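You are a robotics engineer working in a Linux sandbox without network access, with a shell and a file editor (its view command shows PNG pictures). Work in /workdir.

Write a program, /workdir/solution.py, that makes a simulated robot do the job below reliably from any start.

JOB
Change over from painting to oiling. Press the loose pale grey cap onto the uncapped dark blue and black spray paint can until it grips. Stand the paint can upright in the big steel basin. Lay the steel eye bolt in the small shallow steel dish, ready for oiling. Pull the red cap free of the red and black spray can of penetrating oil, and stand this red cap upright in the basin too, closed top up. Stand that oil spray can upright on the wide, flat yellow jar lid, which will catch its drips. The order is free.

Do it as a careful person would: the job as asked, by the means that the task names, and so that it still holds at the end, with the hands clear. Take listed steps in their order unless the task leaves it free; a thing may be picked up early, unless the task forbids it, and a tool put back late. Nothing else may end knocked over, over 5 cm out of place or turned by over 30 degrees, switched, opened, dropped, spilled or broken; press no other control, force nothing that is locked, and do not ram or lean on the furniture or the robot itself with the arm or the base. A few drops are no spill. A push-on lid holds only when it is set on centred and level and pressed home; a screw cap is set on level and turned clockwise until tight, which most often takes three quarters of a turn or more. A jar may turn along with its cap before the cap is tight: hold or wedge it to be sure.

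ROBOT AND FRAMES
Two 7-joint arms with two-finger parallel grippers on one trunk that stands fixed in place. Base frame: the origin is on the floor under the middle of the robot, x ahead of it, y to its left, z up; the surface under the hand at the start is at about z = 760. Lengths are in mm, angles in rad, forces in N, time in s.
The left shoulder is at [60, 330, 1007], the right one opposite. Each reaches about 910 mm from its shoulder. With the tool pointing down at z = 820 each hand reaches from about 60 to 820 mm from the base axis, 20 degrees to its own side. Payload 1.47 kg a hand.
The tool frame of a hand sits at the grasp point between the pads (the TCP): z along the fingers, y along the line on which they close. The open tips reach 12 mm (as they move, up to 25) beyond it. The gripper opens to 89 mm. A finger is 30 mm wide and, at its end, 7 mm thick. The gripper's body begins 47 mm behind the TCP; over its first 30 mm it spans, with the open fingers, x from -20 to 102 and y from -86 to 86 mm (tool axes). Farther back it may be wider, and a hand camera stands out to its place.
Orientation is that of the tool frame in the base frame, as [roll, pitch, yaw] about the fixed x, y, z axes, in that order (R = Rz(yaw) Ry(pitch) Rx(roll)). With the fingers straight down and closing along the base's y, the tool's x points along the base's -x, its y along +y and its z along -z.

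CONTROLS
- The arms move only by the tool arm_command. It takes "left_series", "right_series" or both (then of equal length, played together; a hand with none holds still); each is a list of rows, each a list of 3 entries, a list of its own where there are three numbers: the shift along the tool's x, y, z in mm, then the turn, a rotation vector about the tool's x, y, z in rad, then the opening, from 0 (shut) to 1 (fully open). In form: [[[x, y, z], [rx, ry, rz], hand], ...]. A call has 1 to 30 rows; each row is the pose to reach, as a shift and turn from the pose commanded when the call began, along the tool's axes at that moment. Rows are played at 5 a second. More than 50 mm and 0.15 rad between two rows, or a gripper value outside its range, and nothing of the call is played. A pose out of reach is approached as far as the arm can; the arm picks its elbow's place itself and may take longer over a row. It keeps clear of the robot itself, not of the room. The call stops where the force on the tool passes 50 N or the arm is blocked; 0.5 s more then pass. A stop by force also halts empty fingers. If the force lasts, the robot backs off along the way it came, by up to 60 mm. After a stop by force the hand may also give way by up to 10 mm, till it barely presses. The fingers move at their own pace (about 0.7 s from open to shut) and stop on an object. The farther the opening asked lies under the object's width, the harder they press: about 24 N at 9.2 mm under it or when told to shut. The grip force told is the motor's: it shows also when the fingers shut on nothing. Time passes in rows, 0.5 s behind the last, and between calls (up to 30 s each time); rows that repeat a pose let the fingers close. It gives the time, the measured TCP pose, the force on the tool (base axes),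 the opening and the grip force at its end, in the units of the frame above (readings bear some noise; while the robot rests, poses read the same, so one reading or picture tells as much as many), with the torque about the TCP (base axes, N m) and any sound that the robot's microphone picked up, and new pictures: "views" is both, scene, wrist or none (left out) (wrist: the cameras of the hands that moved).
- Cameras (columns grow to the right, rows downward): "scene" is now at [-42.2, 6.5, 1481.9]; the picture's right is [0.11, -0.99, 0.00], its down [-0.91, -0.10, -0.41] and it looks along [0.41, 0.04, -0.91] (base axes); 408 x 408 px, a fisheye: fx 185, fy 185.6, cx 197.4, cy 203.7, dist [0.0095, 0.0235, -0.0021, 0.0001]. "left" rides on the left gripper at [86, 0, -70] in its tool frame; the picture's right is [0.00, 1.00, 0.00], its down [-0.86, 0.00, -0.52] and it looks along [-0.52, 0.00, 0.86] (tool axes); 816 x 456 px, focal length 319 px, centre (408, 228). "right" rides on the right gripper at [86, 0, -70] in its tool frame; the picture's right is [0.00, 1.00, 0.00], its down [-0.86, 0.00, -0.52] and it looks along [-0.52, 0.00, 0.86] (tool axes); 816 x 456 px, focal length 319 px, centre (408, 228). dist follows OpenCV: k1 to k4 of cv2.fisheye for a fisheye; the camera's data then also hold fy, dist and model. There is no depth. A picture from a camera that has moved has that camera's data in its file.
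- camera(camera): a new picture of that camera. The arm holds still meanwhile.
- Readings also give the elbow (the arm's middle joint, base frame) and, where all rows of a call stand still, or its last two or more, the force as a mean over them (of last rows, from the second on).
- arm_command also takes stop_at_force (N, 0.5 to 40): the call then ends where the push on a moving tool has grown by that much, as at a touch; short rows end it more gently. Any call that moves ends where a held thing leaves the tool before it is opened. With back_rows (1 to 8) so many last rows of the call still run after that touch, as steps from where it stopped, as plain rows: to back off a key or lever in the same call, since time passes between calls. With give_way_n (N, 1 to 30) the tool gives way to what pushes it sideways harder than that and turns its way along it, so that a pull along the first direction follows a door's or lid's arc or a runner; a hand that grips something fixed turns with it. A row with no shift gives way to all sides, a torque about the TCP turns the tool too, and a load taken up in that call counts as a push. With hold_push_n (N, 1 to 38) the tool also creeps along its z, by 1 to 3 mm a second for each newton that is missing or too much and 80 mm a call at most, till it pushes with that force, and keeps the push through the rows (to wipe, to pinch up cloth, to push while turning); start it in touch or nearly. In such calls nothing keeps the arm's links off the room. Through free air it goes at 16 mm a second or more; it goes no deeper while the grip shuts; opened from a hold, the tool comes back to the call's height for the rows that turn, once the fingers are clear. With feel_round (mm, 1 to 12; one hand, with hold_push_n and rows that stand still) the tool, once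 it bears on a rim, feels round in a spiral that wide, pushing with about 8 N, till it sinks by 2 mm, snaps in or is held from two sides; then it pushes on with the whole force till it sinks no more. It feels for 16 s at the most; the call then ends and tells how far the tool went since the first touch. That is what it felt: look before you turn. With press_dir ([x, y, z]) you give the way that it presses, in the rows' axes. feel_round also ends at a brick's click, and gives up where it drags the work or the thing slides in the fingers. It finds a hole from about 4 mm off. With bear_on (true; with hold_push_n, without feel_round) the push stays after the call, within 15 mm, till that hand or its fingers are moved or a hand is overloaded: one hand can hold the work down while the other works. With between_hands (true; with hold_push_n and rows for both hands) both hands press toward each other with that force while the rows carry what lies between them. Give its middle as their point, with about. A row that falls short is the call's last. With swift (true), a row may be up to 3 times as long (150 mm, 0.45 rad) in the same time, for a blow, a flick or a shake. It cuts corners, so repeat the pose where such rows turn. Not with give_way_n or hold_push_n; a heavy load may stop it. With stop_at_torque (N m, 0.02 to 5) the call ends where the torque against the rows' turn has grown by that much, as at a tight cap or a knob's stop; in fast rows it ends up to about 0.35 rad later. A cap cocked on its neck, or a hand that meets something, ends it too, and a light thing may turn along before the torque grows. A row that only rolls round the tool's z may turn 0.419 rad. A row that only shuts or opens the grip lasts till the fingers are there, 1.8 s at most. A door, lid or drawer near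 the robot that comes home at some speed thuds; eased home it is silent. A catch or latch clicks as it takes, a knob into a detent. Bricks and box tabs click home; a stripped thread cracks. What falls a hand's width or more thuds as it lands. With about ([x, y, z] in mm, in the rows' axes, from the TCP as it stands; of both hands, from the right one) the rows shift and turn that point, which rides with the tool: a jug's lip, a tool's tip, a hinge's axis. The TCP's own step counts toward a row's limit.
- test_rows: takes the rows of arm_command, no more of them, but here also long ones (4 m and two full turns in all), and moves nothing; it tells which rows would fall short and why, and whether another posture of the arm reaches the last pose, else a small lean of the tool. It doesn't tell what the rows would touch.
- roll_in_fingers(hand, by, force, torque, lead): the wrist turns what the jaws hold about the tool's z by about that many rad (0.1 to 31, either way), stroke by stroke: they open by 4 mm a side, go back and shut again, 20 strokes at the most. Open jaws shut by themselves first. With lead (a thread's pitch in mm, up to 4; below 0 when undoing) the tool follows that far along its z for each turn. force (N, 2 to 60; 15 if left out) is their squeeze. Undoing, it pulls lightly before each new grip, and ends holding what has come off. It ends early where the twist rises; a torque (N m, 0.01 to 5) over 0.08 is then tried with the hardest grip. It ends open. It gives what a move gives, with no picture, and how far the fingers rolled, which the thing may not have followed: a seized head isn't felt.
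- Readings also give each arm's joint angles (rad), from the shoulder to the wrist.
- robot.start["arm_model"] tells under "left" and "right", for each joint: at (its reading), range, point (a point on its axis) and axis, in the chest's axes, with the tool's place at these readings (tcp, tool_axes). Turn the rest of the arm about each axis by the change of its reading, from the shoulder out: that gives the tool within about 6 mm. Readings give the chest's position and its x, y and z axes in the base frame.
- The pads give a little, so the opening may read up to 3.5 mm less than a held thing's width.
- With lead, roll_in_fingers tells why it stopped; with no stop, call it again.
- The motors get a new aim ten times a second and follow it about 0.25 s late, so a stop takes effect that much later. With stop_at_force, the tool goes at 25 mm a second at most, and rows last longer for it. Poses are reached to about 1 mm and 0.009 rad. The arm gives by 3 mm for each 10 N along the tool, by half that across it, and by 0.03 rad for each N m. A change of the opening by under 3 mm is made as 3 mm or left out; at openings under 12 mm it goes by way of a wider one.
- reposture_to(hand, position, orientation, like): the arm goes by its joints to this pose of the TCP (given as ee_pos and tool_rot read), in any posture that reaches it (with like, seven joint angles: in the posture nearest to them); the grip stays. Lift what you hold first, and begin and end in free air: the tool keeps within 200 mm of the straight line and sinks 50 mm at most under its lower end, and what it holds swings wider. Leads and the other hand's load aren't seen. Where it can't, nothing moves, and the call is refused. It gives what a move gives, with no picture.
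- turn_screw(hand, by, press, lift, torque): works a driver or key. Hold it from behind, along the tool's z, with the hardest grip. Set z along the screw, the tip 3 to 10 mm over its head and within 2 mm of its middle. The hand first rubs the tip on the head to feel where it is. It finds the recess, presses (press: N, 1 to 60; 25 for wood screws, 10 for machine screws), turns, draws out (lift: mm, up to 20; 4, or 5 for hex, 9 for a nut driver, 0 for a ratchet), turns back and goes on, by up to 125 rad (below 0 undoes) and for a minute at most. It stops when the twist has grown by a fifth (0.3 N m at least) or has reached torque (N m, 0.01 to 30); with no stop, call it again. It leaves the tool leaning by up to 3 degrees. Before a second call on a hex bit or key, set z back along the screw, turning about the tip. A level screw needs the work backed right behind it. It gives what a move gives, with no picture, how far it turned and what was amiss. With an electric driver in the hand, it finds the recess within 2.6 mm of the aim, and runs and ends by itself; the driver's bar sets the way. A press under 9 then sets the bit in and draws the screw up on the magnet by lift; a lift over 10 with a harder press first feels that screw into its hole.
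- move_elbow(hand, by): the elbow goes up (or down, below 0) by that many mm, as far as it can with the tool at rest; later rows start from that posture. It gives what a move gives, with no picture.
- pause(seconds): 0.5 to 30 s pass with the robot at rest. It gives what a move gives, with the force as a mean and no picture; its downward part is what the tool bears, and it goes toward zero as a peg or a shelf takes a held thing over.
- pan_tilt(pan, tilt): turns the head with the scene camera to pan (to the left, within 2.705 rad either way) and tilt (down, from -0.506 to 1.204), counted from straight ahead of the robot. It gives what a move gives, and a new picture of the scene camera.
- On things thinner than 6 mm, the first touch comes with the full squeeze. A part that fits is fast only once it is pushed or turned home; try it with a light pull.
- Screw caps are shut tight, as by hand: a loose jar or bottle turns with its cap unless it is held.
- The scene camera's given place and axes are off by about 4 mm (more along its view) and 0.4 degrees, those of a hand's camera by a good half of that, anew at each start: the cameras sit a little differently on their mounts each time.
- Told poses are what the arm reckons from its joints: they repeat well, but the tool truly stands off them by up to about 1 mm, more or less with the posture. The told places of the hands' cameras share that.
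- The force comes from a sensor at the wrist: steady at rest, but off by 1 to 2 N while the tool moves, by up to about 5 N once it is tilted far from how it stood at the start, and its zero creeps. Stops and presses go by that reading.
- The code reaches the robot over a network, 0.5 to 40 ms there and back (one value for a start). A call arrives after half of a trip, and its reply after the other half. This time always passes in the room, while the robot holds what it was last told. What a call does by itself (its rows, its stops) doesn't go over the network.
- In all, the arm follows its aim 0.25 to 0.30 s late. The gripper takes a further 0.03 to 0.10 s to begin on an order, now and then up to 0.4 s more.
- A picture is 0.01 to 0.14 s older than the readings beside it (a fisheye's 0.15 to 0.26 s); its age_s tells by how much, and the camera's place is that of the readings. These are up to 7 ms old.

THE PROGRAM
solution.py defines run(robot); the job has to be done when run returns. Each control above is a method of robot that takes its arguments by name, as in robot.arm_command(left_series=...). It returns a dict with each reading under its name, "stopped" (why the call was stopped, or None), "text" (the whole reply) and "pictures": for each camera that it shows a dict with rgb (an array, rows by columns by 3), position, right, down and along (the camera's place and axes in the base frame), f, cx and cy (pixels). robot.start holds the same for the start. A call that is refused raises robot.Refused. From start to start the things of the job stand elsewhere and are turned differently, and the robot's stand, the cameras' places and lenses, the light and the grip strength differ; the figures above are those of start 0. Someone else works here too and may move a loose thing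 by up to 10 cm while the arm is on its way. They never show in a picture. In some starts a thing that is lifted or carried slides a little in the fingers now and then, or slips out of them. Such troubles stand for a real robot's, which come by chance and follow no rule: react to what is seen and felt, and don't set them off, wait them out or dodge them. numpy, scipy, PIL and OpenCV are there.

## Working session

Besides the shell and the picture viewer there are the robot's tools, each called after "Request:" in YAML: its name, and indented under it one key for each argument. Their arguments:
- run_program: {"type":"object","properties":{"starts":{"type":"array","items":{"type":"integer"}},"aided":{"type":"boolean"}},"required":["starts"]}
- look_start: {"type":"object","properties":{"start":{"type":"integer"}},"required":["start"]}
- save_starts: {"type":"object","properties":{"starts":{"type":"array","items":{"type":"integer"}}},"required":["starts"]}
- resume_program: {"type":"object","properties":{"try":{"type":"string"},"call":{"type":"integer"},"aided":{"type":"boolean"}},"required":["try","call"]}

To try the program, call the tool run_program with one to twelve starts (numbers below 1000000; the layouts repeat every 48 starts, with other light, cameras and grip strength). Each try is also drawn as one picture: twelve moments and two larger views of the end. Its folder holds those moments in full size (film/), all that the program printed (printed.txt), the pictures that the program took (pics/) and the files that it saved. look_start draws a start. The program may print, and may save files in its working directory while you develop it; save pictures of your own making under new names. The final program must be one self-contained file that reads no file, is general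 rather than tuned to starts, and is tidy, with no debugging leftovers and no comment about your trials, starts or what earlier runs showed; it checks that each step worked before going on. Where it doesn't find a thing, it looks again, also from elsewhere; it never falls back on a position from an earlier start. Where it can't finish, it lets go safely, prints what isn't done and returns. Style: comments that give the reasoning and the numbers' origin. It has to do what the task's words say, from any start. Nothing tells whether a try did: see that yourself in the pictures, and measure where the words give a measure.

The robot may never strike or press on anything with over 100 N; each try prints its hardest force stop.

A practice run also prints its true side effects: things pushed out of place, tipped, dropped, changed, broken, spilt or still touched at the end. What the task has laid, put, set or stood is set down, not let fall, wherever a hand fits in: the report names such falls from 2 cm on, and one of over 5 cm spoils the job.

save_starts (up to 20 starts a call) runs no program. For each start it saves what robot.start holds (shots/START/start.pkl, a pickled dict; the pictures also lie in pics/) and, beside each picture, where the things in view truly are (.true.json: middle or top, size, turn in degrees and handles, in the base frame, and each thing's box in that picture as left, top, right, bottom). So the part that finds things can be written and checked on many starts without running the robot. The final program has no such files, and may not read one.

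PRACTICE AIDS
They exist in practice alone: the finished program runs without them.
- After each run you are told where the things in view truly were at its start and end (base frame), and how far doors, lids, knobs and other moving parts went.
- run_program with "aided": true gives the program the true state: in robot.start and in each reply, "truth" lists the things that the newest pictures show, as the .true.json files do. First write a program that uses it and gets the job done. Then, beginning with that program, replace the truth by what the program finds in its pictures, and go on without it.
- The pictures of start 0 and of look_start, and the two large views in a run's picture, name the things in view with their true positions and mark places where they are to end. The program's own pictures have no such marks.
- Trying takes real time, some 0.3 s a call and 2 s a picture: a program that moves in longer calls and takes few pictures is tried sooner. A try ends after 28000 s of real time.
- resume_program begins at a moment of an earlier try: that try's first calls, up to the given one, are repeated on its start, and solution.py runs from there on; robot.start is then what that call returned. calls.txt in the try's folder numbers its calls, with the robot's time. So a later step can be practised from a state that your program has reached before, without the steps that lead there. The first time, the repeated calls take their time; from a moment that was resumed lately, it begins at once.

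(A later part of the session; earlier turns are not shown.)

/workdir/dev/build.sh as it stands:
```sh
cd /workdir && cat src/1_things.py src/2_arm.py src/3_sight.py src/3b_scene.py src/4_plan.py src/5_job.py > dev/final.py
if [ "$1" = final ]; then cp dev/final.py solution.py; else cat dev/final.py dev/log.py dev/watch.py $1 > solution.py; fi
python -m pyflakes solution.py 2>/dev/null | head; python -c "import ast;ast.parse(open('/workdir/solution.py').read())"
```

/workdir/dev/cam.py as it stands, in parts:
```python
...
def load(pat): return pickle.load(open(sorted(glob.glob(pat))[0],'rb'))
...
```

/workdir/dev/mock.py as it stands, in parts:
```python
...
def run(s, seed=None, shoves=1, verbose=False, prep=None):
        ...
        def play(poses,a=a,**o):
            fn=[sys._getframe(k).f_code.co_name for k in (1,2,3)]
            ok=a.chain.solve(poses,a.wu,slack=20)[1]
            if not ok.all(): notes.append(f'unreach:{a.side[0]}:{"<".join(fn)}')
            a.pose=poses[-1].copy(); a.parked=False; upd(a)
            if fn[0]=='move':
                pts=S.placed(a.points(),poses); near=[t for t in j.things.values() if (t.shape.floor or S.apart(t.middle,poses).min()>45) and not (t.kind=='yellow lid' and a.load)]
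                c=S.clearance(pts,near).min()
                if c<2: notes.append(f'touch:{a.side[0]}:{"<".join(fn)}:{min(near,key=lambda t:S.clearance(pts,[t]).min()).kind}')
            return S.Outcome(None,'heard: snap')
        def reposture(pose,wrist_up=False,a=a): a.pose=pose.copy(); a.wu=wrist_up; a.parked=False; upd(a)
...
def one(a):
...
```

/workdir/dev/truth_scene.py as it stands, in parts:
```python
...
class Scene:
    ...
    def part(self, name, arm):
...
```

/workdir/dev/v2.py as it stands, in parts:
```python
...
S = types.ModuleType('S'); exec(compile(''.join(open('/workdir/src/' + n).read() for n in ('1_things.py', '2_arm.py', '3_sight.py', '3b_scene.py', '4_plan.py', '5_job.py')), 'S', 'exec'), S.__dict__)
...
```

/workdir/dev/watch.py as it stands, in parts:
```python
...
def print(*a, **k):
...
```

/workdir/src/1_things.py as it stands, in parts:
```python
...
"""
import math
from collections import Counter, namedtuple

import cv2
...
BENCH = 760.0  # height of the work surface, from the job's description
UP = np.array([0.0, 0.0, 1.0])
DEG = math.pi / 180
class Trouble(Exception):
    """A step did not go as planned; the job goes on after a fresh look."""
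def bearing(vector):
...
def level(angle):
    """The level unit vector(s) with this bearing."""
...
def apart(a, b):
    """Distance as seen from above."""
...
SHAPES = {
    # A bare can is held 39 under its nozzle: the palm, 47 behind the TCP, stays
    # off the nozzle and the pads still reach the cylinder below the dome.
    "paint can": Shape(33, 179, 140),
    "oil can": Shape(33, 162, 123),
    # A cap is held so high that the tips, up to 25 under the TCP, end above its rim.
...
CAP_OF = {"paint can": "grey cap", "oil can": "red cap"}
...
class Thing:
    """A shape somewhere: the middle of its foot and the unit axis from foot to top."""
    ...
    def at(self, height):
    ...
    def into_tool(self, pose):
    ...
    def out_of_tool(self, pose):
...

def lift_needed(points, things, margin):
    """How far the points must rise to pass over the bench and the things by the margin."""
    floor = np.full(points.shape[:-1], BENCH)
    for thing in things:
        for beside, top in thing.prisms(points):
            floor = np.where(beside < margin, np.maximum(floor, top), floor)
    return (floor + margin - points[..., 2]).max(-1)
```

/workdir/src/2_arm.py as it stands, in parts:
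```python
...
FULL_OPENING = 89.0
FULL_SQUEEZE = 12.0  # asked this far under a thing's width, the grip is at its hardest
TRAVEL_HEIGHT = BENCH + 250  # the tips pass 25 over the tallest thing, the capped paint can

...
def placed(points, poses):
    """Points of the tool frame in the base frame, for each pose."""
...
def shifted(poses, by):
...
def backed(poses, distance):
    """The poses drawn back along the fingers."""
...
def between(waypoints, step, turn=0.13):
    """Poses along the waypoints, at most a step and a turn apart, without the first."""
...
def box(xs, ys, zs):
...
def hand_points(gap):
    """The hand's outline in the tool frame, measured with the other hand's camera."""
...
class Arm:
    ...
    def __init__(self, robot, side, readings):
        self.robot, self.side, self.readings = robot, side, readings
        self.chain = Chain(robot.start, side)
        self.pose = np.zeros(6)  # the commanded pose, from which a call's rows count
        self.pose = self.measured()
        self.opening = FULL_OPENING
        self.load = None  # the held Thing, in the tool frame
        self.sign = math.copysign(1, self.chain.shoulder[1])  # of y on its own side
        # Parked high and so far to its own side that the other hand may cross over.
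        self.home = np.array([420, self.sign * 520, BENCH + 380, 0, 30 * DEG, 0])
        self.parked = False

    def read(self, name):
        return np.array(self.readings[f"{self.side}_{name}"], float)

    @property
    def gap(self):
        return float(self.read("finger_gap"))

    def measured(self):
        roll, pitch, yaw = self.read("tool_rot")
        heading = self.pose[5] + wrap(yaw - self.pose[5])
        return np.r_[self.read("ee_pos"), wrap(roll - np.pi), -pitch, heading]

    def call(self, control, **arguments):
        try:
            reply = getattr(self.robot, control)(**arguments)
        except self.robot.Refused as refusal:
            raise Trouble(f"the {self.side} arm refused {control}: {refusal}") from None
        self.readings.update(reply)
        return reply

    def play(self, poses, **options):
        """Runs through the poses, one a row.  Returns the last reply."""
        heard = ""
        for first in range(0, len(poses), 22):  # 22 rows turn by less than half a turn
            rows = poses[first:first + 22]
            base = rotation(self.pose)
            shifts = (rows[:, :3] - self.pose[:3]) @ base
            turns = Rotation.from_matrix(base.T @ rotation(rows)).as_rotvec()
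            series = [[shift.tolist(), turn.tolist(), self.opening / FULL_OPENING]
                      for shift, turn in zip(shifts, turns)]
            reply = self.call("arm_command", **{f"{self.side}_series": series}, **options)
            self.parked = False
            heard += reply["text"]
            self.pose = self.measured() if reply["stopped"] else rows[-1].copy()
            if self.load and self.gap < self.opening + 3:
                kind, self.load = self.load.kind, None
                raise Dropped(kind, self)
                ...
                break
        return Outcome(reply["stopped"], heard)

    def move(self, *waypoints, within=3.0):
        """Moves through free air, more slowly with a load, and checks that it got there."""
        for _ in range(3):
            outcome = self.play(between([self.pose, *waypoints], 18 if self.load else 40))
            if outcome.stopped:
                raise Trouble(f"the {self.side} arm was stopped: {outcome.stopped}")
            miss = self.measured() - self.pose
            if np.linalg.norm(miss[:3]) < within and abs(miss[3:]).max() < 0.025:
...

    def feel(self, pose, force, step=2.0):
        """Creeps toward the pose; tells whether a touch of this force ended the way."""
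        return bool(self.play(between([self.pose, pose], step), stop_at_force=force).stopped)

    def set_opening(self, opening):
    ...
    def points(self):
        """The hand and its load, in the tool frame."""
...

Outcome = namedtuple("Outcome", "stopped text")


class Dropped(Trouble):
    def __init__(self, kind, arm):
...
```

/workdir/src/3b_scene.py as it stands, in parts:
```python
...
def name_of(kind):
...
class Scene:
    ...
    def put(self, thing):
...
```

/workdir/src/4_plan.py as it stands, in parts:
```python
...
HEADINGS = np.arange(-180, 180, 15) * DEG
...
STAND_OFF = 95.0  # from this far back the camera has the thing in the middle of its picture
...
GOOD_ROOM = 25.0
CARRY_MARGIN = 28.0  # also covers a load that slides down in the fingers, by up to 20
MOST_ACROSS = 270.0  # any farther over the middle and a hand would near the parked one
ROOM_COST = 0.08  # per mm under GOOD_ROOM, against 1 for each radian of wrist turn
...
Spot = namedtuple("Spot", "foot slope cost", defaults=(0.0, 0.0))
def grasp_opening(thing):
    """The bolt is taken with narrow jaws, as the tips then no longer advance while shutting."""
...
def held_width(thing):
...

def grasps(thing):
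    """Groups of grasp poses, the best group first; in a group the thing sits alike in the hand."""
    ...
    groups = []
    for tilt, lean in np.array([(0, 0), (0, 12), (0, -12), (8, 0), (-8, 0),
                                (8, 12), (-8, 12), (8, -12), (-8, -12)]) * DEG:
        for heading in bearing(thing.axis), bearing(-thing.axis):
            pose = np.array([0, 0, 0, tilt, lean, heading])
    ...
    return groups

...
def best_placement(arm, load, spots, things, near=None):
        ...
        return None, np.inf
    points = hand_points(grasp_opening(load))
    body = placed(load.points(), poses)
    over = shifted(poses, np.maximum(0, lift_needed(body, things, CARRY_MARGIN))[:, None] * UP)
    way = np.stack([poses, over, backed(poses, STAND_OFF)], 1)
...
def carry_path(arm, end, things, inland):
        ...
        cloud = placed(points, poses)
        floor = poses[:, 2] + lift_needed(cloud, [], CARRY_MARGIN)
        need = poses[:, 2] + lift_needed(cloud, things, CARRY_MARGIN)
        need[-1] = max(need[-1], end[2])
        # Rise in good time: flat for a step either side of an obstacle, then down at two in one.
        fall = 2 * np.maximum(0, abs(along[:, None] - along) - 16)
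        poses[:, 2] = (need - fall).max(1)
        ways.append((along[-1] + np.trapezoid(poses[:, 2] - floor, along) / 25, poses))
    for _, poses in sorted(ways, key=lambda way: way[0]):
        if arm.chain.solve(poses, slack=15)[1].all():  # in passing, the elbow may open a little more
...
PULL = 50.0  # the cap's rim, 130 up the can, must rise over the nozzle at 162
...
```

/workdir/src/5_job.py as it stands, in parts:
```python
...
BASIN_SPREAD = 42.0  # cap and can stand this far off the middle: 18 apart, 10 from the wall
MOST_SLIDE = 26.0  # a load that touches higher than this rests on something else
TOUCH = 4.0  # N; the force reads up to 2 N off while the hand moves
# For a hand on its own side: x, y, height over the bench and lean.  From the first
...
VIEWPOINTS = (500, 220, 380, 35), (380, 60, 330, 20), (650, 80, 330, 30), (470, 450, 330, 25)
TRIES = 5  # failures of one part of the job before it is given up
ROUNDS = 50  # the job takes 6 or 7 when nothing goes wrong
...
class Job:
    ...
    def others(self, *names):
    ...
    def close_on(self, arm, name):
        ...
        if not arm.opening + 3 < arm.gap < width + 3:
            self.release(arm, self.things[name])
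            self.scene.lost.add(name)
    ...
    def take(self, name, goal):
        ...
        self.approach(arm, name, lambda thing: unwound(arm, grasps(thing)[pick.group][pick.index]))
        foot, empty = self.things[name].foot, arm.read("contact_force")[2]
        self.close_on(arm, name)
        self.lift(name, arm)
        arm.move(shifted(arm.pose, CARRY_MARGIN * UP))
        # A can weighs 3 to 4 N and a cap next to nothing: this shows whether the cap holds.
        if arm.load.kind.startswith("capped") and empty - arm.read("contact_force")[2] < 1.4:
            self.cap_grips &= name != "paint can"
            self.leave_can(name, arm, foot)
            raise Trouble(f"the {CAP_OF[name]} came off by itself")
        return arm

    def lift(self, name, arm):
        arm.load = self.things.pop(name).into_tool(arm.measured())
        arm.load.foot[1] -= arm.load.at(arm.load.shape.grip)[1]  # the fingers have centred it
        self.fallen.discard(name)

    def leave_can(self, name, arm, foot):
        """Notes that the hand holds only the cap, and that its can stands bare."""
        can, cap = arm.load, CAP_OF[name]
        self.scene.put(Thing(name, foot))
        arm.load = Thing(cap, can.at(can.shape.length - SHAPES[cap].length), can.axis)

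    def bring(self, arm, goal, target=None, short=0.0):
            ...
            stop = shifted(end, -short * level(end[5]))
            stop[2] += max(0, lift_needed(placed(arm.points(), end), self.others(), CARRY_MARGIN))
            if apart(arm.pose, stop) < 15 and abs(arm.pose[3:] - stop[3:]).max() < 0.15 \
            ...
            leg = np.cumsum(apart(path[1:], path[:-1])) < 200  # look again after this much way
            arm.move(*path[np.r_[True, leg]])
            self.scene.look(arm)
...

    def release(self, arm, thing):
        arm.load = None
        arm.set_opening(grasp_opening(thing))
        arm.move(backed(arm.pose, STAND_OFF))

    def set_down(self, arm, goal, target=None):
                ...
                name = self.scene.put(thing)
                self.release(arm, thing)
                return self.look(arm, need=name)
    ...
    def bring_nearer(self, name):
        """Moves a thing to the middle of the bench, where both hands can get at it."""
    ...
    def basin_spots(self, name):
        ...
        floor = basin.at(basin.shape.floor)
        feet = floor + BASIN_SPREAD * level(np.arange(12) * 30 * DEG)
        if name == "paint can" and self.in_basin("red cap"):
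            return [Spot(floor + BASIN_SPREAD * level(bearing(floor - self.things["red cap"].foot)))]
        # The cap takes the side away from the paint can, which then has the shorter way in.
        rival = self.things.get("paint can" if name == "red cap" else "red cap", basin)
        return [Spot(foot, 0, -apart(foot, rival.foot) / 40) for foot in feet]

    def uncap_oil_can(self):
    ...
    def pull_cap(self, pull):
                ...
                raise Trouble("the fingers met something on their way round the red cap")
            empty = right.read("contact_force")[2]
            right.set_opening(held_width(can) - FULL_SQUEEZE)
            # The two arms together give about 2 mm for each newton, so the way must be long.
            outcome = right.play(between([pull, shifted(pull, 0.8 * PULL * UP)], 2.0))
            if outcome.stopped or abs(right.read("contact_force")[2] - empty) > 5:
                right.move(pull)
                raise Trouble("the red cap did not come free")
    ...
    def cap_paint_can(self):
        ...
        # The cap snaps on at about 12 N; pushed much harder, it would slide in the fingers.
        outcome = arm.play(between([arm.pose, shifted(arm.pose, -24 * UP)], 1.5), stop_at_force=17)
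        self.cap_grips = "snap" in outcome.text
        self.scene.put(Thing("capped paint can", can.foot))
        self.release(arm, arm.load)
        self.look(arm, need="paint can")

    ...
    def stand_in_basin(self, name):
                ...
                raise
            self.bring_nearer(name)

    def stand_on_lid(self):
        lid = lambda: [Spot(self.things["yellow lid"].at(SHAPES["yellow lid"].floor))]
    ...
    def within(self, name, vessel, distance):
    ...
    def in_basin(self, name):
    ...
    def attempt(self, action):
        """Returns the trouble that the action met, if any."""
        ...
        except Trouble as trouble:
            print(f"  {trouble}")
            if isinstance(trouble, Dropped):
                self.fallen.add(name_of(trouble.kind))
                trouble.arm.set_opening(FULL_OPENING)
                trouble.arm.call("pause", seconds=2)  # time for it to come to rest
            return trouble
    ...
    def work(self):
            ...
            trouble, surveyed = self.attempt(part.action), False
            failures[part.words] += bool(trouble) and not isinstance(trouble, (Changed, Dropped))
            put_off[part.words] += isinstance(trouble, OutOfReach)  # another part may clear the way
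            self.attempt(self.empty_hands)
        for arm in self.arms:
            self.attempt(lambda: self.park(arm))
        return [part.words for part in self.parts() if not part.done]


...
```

```bash
cd /workdir && python - <<'E'
def sub(path, old, new, count=1):
    s=open(path).read(); assert s.count(old)>=1, (path, old); open(path,'w').write(s.replace(old,new,count))
p='src/1_things.py'
sub(p,'import math\n','import math\nimport re\n')
sub(p,'''def lift_needed(points, things, margin):
    """How far the points must rise to pass over the bench and the things by the margin."""
''','''def lift_needed(points, things, margin):
    """How far the points must rise to clear the bench and the things that are within the margin."""
''')
sub(p,"return (floor + margin - points[..., 2]).max(-1)","return (floor - points[..., 2]).max(-1)")
p='src/2_arm.py'
sub(p,'''        self.load = None  # the held Thing, in the tool frame
''','''        self.load = None  # the held Thing, in the tool frame
        self.tare = 0.0  # the upward force that it read before it took that load
        self.heard = set()  # the sounds that its calls have told of
''')
sub(p,'''        self.readings.update(reply)
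''','''        self.readings.update(reply)
        for sounds in re.findall(r"heard: ([a-z, ]*)", reply["text"]):
            self.heard.update(re.findall(r"\\w+", sounds))
''')
sub(p,'''        """Runs through the poses, one a row.  Returns the last reply."""
        heard = ""
''','''        """Runs through the poses, one a row.  Returns why it was stopped, if it was."""
''')
sub(p,'''            heard += reply["text"]
''','')
sub(p,'''                break
        return Outcome(reply["stopped"], heard)
''','''                break
        return reply["stopped"]
''')
sub(p,'''            outcome = self.play(between([self.pose, *waypoints], 18 if self.load else 40))
            if outcome.stopped:
                raise Trouble(f"the {self.side} arm was stopped: {outcome.stopped}")
''','''            stopped = self.play(between([self.pose, *waypoints], CARRY_STEP if self.load else 40))
            if stopped:
                raise Trouble(f"the {self.side} arm was stopped: {stopped}")
''')
sub(p,"stop_at_force=force).stopped)","stop_at_force=force))")
sub(p,'''Outcome = namedtuple("Outcome", "stopped text")


''','')
sub(p,'''TRAVEL_HEIGHT =''','''CARRY_STEP = 18.0  # a row; at this speed a can that slips lands without tipping over
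TRAVEL_HEIGHT =''')
sub(p,'''    def measured(self):''','''    @property
    def weight(self):
        return self.tare - self.read("contact_force")[2]

    def measured(self):''')
p='src/4_plan.py'
sub(p,'''CARRY_MARGIN = 28.0  # also covers a load that slides down in the fingers, by up to 20
''','''TIGHT_ROOM = 12.0  # a load passes things this closely only where GOOD_ROOM would mean going over them
CARRY_HEIGHT = 28.0  # over what is under a load, which may slide down in the fingers by 20
''')
sub(p,"np.maximum(0, lift_needed(body, things, CARRY_MARGIN))[:, None] * UP)","np.maximum(0, lift_needed(body, things, TIGHT_ROOM) + CARRY_HEIGHT)[:, None] * UP)")
sub(p,'''        floor = poses[:, 2] + lift_needed(cloud, [], CARRY_MARGIN)
        need = poses[:, 2] + lift_needed(cloud, things, CARRY_MARGIN)
        need[-1] = max(need[-1], end[2])
        # Rise in good time: flat for a step either side of an obstacle, then down at two in one.
        fall = 2 * np.maximum(0, abs(along[:, None] - along) - 16)
        poses[:, 2] = (need - fall).max(1)
        ways.append((along[-1] + np.trapezoid(poses[:, 2] - floor, along) / 25, poses))
''','''        floor = poses[:, 2] + lift_needed(cloud, [], 0)
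        # Rise in good time: flat for a step either side of an obstacle, then down at two in one.
        fall = 2 * np.maximum(0, abs(along[:, None] - along) - 16)
        for margin, penalty in (GOOD_ROOM, 0), (TIGHT_ROOM, 200):
            need = poses[:, 2] + lift_needed(cloud, things, margin) + CARRY_HEIGHT
            need[-1] = max(need[-1], end[2])
            heights = (need - fall).max(1)
            cost = along[-1] + np.trapezoid(heights - floor - CARRY_HEIGHT, along) / 25 + penalty
            ways.append((cost, np.c_[poses[:, :2], heights, poses[:, 3:]]))
''')
p='src/5_job.py'
sub(p,'''        foot, empty = self.things[name].foot, arm.read("contact_force")[2]
        self.close_on(arm, name)
        self.lift(name, arm)
        arm.move(shifted(arm.pose, CARRY_MARGIN * UP))
        # A can weighs 3 to 4 N and a cap next to nothing: this shows whether the cap holds.
        if arm.load.kind.startswith("capped") and empty - arm.read("contact_force")[2] < 1.4:
            self.cap_grips &= name != "paint can"
            self.leave_can(name, arm, foot)
            raise Trouble(f"the {CAP_OF[name]} came off by itself")
        return arm

    def lift(self, name, arm):
        arm.load = self.things.pop(name).into_tool(arm.measured())
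        arm.load.foot[1] -= arm.load.at(arm.load.shape.grip)[1]  # the fingers have centred it
        self.fallen.discard(name)

    def leave_can(self, name, arm, foot):
        """Notes that the hand holds only the cap, and that its can stands bare."""
        can, cap = arm.load, CAP_OF[name]
        self.scene.put(Thing(name, foot))
        arm.load = Thing(cap, can.at(can.shape.length - SHAPES[cap].length), can.axis)
''','''        arm.tare = arm.read("contact_force")[2]
        self.close_on(arm, name)
        arm.load = self.things.pop(name).into_tool(arm.measured())
        arm.load.foot[1] -= arm.load.at(arm.load.shape.grip)[1]  # the fingers have centred it
        self.fallen.discard(name)
        self.carry(arm, shifted(arm.pose, CARRY_HEIGHT * UP))
        return arm

    def carry(self, arm, *waypoints):
        """Moves with a load.  A can is weighed every three rows, lest it be dragged till it tips."""
        name = name_of(arm.load.kind)
        if name not in CAP_OF:
            return arm.move(*waypoints)
        poses = between([arm.pose, *waypoints], CARRY_STEP)
        for first in range(0, len(poses), 3):
            arm.move(*poses[first:first + 3])
            if arm.weight < LEAST_WEIGHT:
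                break
        else:
            return
        # Either it has slid down on to something, or only its cap is left in the fingers.
        can, high = arm.load.out_of_tool(arm.pose), arm.pose
        foot = np.r_[can.foot[:2], can.foot[2] - CARRY_HEIGHT]
        if can.kind == name or arm.feel(shifted(high, -10 * UP), TOUCH):
            self.scene.put(Thing(can.kind, np.r_[foot[:2], BENCH]))
            self.release(arm, can)
            raise Dropped(can.kind, arm)
        arm.move(high)
        self.leave_can(name, arm, np.r_[foot[:2], BENCH])
        raise Trouble(f"the {CAP_OF[name]} came off by itself")

    def leave_can(self, name, arm, foot):
        """Notes that the hand holds only the cap, and that its can stands bare."""
        can, cap = arm.load, CAP_OF[name]
        self.scene.put(Thing(name, foot))
        arm.load = Thing(cap, can.at(can.shape.length - SHAPES[cap].length), can.axis)
'''.replace('''        foot = np.r_[can.foot[:2], can.foot[2] - CARRY_HEIGHT]
''','''        foot = np.r_[can.foot[:2], BENCH]
''').replace('np.r_[foot[:2], BENCH]','foot'))
sub(p,"max(0, lift_needed(placed(arm.points(), end), self.others(), CARRY_MARGIN))","max(0, lift_needed(placed(arm.points(), end), self.others(), TIGHT_ROOM) + CARRY_HEIGHT)")
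sub(p,"            arm.move(*path[np.r_[True, leg]])","            self.carry(arm, *path[np.r_[True, leg]])")
sub(p,'''            empty = right.read("contact_force")[2]
''','''            right.tare = right.read("contact_force")[2]
''')
sub(p,'''            outcome = right.play(between([pull, shifted(pull, 0.8 * PULL * UP)], 2.0))
            if outcome.stopped or abs(right.read("contact_force")[2] - empty) > 5:
''','''            stopped = right.play(between([pull, shifted(pull, 0.8 * PULL * UP)], 2.0))
            right.heard.clear()  # this pop is not the grey cap's
            if stopped or abs(right.weight) > 5:
''')
sub(p,'''        outcome = arm.play(between([arm.pose, shifted(arm.pose, -24 * UP)], 1.5), stop_at_force=17)
        self.cap_grips = "snap" in outcome.text
''','''        arm.heard.clear()
        arm.feel(shifted(arm.pose, -24 * UP), 17, 1.5)
        self.cap_grips = "snap" in arm.heard
''')
sub(p,'''TOUCH = 4.0''','''LEAST_WEIGHT = 1.4  # N; the cans weigh 2.8 and 3.9, a cap next to nothing
TOUCH = 4.0''')
sub(p,'''        feet = floor + BASIN_SPREAD * level(np.arange(12) * 30 * DEG)
        if name == "paint can" and self.in_basin("red cap"):
            return [Spot(floor + BASIN_SPREAD * level(bearing(floor - self.things["red cap"].foot)))]
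        # The cap takes the side away from the paint can, which then has the shorter way in.
        rival = self.things.get("paint can" if name == "red cap" else "red cap", basin)
        return [Spot(foot, 0, -apart(foot, rival.foot) / 40) for foot in feet]
''','''        # Each takes the side away from the other, which leaves that one room and the shorter way in.
        rival = self.things.get("paint can" if name == "red cap" else "red cap", basin)
        turns = np.arange(-5, 7) * 30 * DEG
        return [Spot(floor + BASIN_SPREAD * level(bearing(floor - rival.foot) + turn), 0, 1 - math.cos(turn))
                for turn in turns]
''')
sub(p,'''                raise
            self.bring_nearer(name)
''','''                raise
            if self.within("red cap", "basin", BASIN_SPREAD - 8) and name == "paint can":
                return self.stand_in_basin("red cap")  # it stands too near the middle
            self.bring_nearer(name)
''')
sub(p,'''            print(f"  {trouble}")
            if isinstance(trouble, Dropped):
                self.fallen.add(name_of(trouble.kind))
''','''            print(f"  {trouble}")
            if isinstance(trouble, Dropped):
                self.fallen.add(name_of(trouble.kind))
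                self.cap_grips &= trouble.kind != "capped paint can"  # the jolt may have loosened it
''')
sub(p,'''            failures[part.words] += bool(trouble) and not isinstance(trouble, (Changed, Dropped))
''','''            failures[part.words] += not isinstance(trouble, (Changed, Dropped))
''')
sub(p,'''            self.attempt(self.empty_hands)
''','''            self.attempt(self.empty_hands)
            for arm in self.arms:
                self.cap_grips &= "pop" not in arm.heard and "capped" in self.things.get("paint can", arm.load or self).kind
                arm.heard.clear()
''')
sub(p,''' and "capped" in self.things.get("paint can", arm.load or self).kind''','')
sub(p,'''        self.leave_can(name, arm, foot)
        raise''','''        self.leave_can(name, arm, foot)
        self.cap_grips &= name != "paint can"
        raise''')
s=open(p).read().replace('failures','tries').replace("TRIES = 5  # tries of one part of the job before it is given up","TRIES = 6  # of one part of the job before it is given up"); open(p,'w').write(s)
sub('dev/mock.py',"return S.Outcome(None,'heard: snap')","a.heard.add('snap'); return None")
E
grep -n "TRIES =\|CARRY_MARGIN\|lift_needed" src/*.py; sh dev/build.sh; cd dev; OMP_NUM_THREADS=1 python mock.py 3 4 6 2>&1 | cut -c1-200 | tail -20
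```

```text
src/1_things.py:152:def lift_needed(points, things, margin):
src/4_plan.py:110:    over = shifted(poses, np.maximum(0, lift_needed(body, things, TIGHT_ROOM) + CARRY_HEIGHT)[:, None] * UP)
src/4_plan.py:160:        floor = poses[:, 2] + lift_needed(cloud, [], 0)
src/4_plan.py:164:            need = poses[:, 2] + lift_needed(cloud, things, margin) + CARRY_HEIGHT
src/5_job.py:13:TRIES = 6  # of one part of the job before it is given up
src/5_job.py:189:            stop[2] += max(0, lift_needed(placed(arm.points(), end), self.others(), TIGHT_ROOM) + CARRY_HEIGHT)
src/5_job.py:430:                arm.feel(shifted(arm.pose, (lift_needed(placed(arm.points(), arm.pose), [], 0) - 5) * UP), TOUCH)
(29, 4, 3) ['stand the red cap in the basin']
(34, 5, 3) ['lay the eye bolt in the dish']
bad 2 [(5, 9), (6, 27), (7, 28), (8, 23), (9, 5), (10, 2), (12, 2)]
26   there is no place for the red cap (47, 5, 3)
14 unreach:r:move<park<begin (31, 5, 3)
1   no hand can take the eye bolt to its place (34, 5, 3)
```

```bash
cd /workdir/dev && python -c "
from mock import *
bp=S.best_placement
def dbg(arm,load,spots,things,near=None):
    r=bp(arm,load,spots,things,near)
    if not np.isfinite(r[1]) and sys._getframe(1).f_code.co_name=='bring': print(arm.side,arm.pose,load.kind,load.foot,load.axis,len(spots),spots[0].foot,[(t.kind,t.foot) for t in things if t.kind=='basin'],file=sys.stderr)
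    return r
S.best_placement=dbg
for a in (47,5,3),(29,4,3),(34,5,3):
    u,t,n,j=run(*a); print(a,t[:900],n)
" 2>&1 | cut -c1-250 | head -70
```

```text
right [520.    60.   984.     0.     0.17   1.83] red cap [-5.04 -0.   28.56] [ 0.17  0.   -0.98] 12 [ 554.57 -240.94  765.  ] [('basin', array([ 570., -280.,  760.]))]
right [550.   120.   984.     0.     0.17   1.31] red cap [-5.04 -0.   28.56] [ 0.17  0.   -0.98] 12 [ 603.78 -230.6   765.  ] [('basin', array([ 609.19, -272.25,  760.  ]))]
(47, 5, 3) Next: pull the red cap off the oil can
Next: pull the red cap off the oil can
  there is no place for the red cap
  SHOVE yellow lid [680. 300. 760.] [681.88 361.44 760.  ]
Next: stand the red cap in the basin
  SHOVE paint can [612.   3. 760.] [699.78   4.12 760.  ]
  the paint can has moved
Next: stand the red cap in the basin
Next: stand the red cap in the basin
  SHOVE oil can [520.  60. 760.] [567.49  49.94 760.  ]
Next: stand the oil can on the yellow lid
Next: set the grey cap on the paint can
Next: stand the paint can in the basin
Next: lay the eye bolt in the dish
 []
(29, 4, 3) Next: pull the red cap off the oil can
  SHOVE basin [ 620. -230.  760.] [ 609.19 -272.25  760.  ]
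Next: pull the red cap off the oil can
  there is no place for the red cap
Next: stand the red cap in the basin
Next: stand the red cap in the basin
Next: stand the red cap in the basin
Next: stand the red cap in the basin
Next: stand the red cap in the basin
Next: stand the red cap in the basin
Next: stand the oil can on the yellow lid
Next: set the grey cap on the paint can
Next: stand the paint can in the basin
Next: lay the eye bolt in the dish
 []
(34, 5, 3) Next: pull the red cap off the oil can
Next: pull the red cap off the oil can
  SHOVE yellow lid [730. 350. 760.] [657.57 411.4  760.  ]
  the yellow lid has moved
Next: pull the red cap off the oil can
Next: stand the oil can on the yellow lid
Next: set the grey cap on the paint can
  SHOVE eye bolt [644.26 116.5  764.  ] [704.56  62.9  764.  ]
  SHOVE eye bolt [704.56  62.9  764.  ] [760.04 115.16 764.  ]
  the eye bolt has moved
Next: stand the paint can in the basin
Next: lay the eye bolt in the dish
  no hand can take the eye bolt to its place
Next: lay the eye bolt in the dish
  no hand can take the eye bolt to its place
Next: lay the eye bolt in the dish
  no hand can take the eye bolt to its place
Next: lay the eye bolt in the dish
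  no hand can take the eye bolt to its place
Next: lay the eye bolt in the dish
  no hand can take the eye bolt to its place
Next: lay the eye bolt in []
```

```bash
cd /workdir && python - <<'E'
def sub(path, old, new, count=1):
    s=open(path).read(); assert s.count(old)>=1, (path, old); open(path,'w').write(s.replace(old,new,count))
p='src/4_plan.py'
sub(p,'''def grasps(thing):''','''def release_opening(thing):
    """Seven to spare on each side; wider jaws would come near a vessel's wall."""
    return held_width(thing) + 14


def grasps(thing):''')
sub(p,"points = hand_points(grasp_opening(load))","points = hand_points(release_opening(load))")
sub(p,'''    for tilt, lean in np.array([(0, 0), (0, 12), (0, -12), (8, 0), (-8, 0),
                                (8, 12), (-8, 12), (8, -12), (-8, -12)]) * DEG:
''','''    for tilt, lean, _ in sorted(box([0, 8, -8], [0, 12, -12, 24, -24], [0]) * DEG,
                                key=lambda angles: 1.6 * abs(angles[0]) + abs(angles[1])):
''')
p='src/5_job.py'
sub(p,"        arm.set_opening(grasp_opening(thing))\n        arm.move(backed(arm.pose, STAND_OFF))","        arm.set_opening(opening)\n        arm.move(backed(arm.pose, STAND_OFF))")
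sub(p,"    def release(self, arm, thing):","    def release(self, arm, opening):")
sub(p,"self.release(arm, self.things[name])","self.release(arm, grasp_opening(self.things[name]))")
sub(p,"self.release(arm, can)","self.release(arm, FULL_OPENING)")
sub(p,"self.release(arm, thing)","self.release(arm, release_opening(thing))")
sub(p,'''        self.release(arm, arm.load)
        self.look''','''        self.release(arm, FULL_OPENING)
        self.look''')
sub(p,"self.release(arm, arm.load)","self.release(arm, release_opening(arm.load))")
sub(p,'''        return [Spot(floor + BASIN_SPREAD * level(bearing(floor - rival.foot) + turn), 0, 1 - math.cos(turn))
                for turn in turns]''','''        # The hand has most room when it faces straight in or out, so the sides match its headings.
        away = HEADINGS[np.argmax(level(HEADINGS) @ (floor - rival.foot))]
        return [Spot(floor + BASIN_SPREAD * level(away + turn), 0, 1 - math.cos(turn))
                for turn in np.arange(12) * 30 * DEG]''')
sub(p,'''        turns = np.arange(-5, 7) * 30 * DEG
''','')
E
sh dev/build.sh; cd dev; OMP_NUM_THREADS=1 python mock.py 3 4 6 2>&1 | cut -c1-200 | tail -20
```

```text
bad 0 [(5, 11), (6, 30), (7, 40), (8, 13), (9, 2)]
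14 unreach:r:move<park<begin (31, 5, 3)
1 touch:l:move<carry<bring:dish (14, 4, 3)
1 touch:r:move<travel<approach:paint can (20, 4, 3)
```

Request:
run_program:
  starts: [21]
  aided: true

```text
start 21: the program ran to its end; ended at 279 s after 206 calls; force stops 0; side effects: none; picture: runs/018_start21/film.png
truly, at the start (base frame, mm): spray can middle [621.0, 180.0, 849.0], turned -109.0 degrees; steel basin middle [620.0, -230.0, 797.0], turned -90.0 degrees; eye bolt middle [509.0, 267.0, 764.0], turned 172.0 degrees; steel parts dish middle [533.0, 582.0, 781.0], turned 179.0 degrees; penetrating oil can middle [817.0, 173.0, 841.0], turned 172.0 degrees; lid middle [817.0, 173.0, 913.0], turned 172.0 degrees; yellow jar lid middle [730.0, 350.0, 768.0], turned -90.0 degrees; lid middle [550.0, 0.0, 786.0], turned -90.0 degrees
truly, at the end (base frame, mm): spray can middle [584.0, -213.0, 853.0], turned -139.0 degrees; steel basin middle [620.0, -230.0, 797.0], turned -90.0 degrees; eye bolt middle [534.0, 582.0, 778.0], turned -150.0 degrees; steel parts dish middle [533.0, 582.0, 781.0], turned 179.0 degrees; penetrating oil can middle [732.0, 350.0, 857.0], turned -172.0 degrees; lid middle [661.0, -228.0, 787.0], turned 79.0 degrees; yellow jar lid middle [730.0, 350.0, 768.0], turned -90.0 degrees; lid middle [584.0, -213.0, 937.0], turned -106.0 degrees
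truly, parts that move: top middle drawer unit drawer slides from 0 (shut) to 455 (open) mm: 0 at the start, 0 to 0 on the way, 0 at the end; blue pliers handle turns from 0 (shut) to 32 (open) degrees: 0 at the start, 0 to 0 on the way, 0 at the end; second middle drawer unit drawer slides from 0 (shut) to 455 (open) mm: 0 at the start, 0 to 0 on the way, 0 at the end; red pliers handle turns from 0 (shut) to 32 (open) degrees: -0 at the start, -0 to -0 on the way, -0 at the end; third middle drawer unit drawer slides from 0 (shut) to 455 (open) mm: 0 at the start, 0 to 0 on the way, 0 at the end; parts case latch turns from 0 (shut) to 90 (open) degrees: -0 at the start, -0 to -0 on the way, -0 at the end; top left drawer unit drawer slides from 0 (shut) to 455 (open) mm: 0 at the start, 0 to 0 on the way, 0 at the end; parts case lid turns from 0 (shut) to 115 (open) degrees: -0 at the start, -0 to -0 on the way, -0 at the end
Next: pull the red cap off the oil can
Next: pull the red cap off the oil can
Next: stand the oil can on the yellow lid
Next: set the grey cap on the paint can
Next: stand the paint can in the basin
Next: lay the eye bolt in the dish
The job is done.
```

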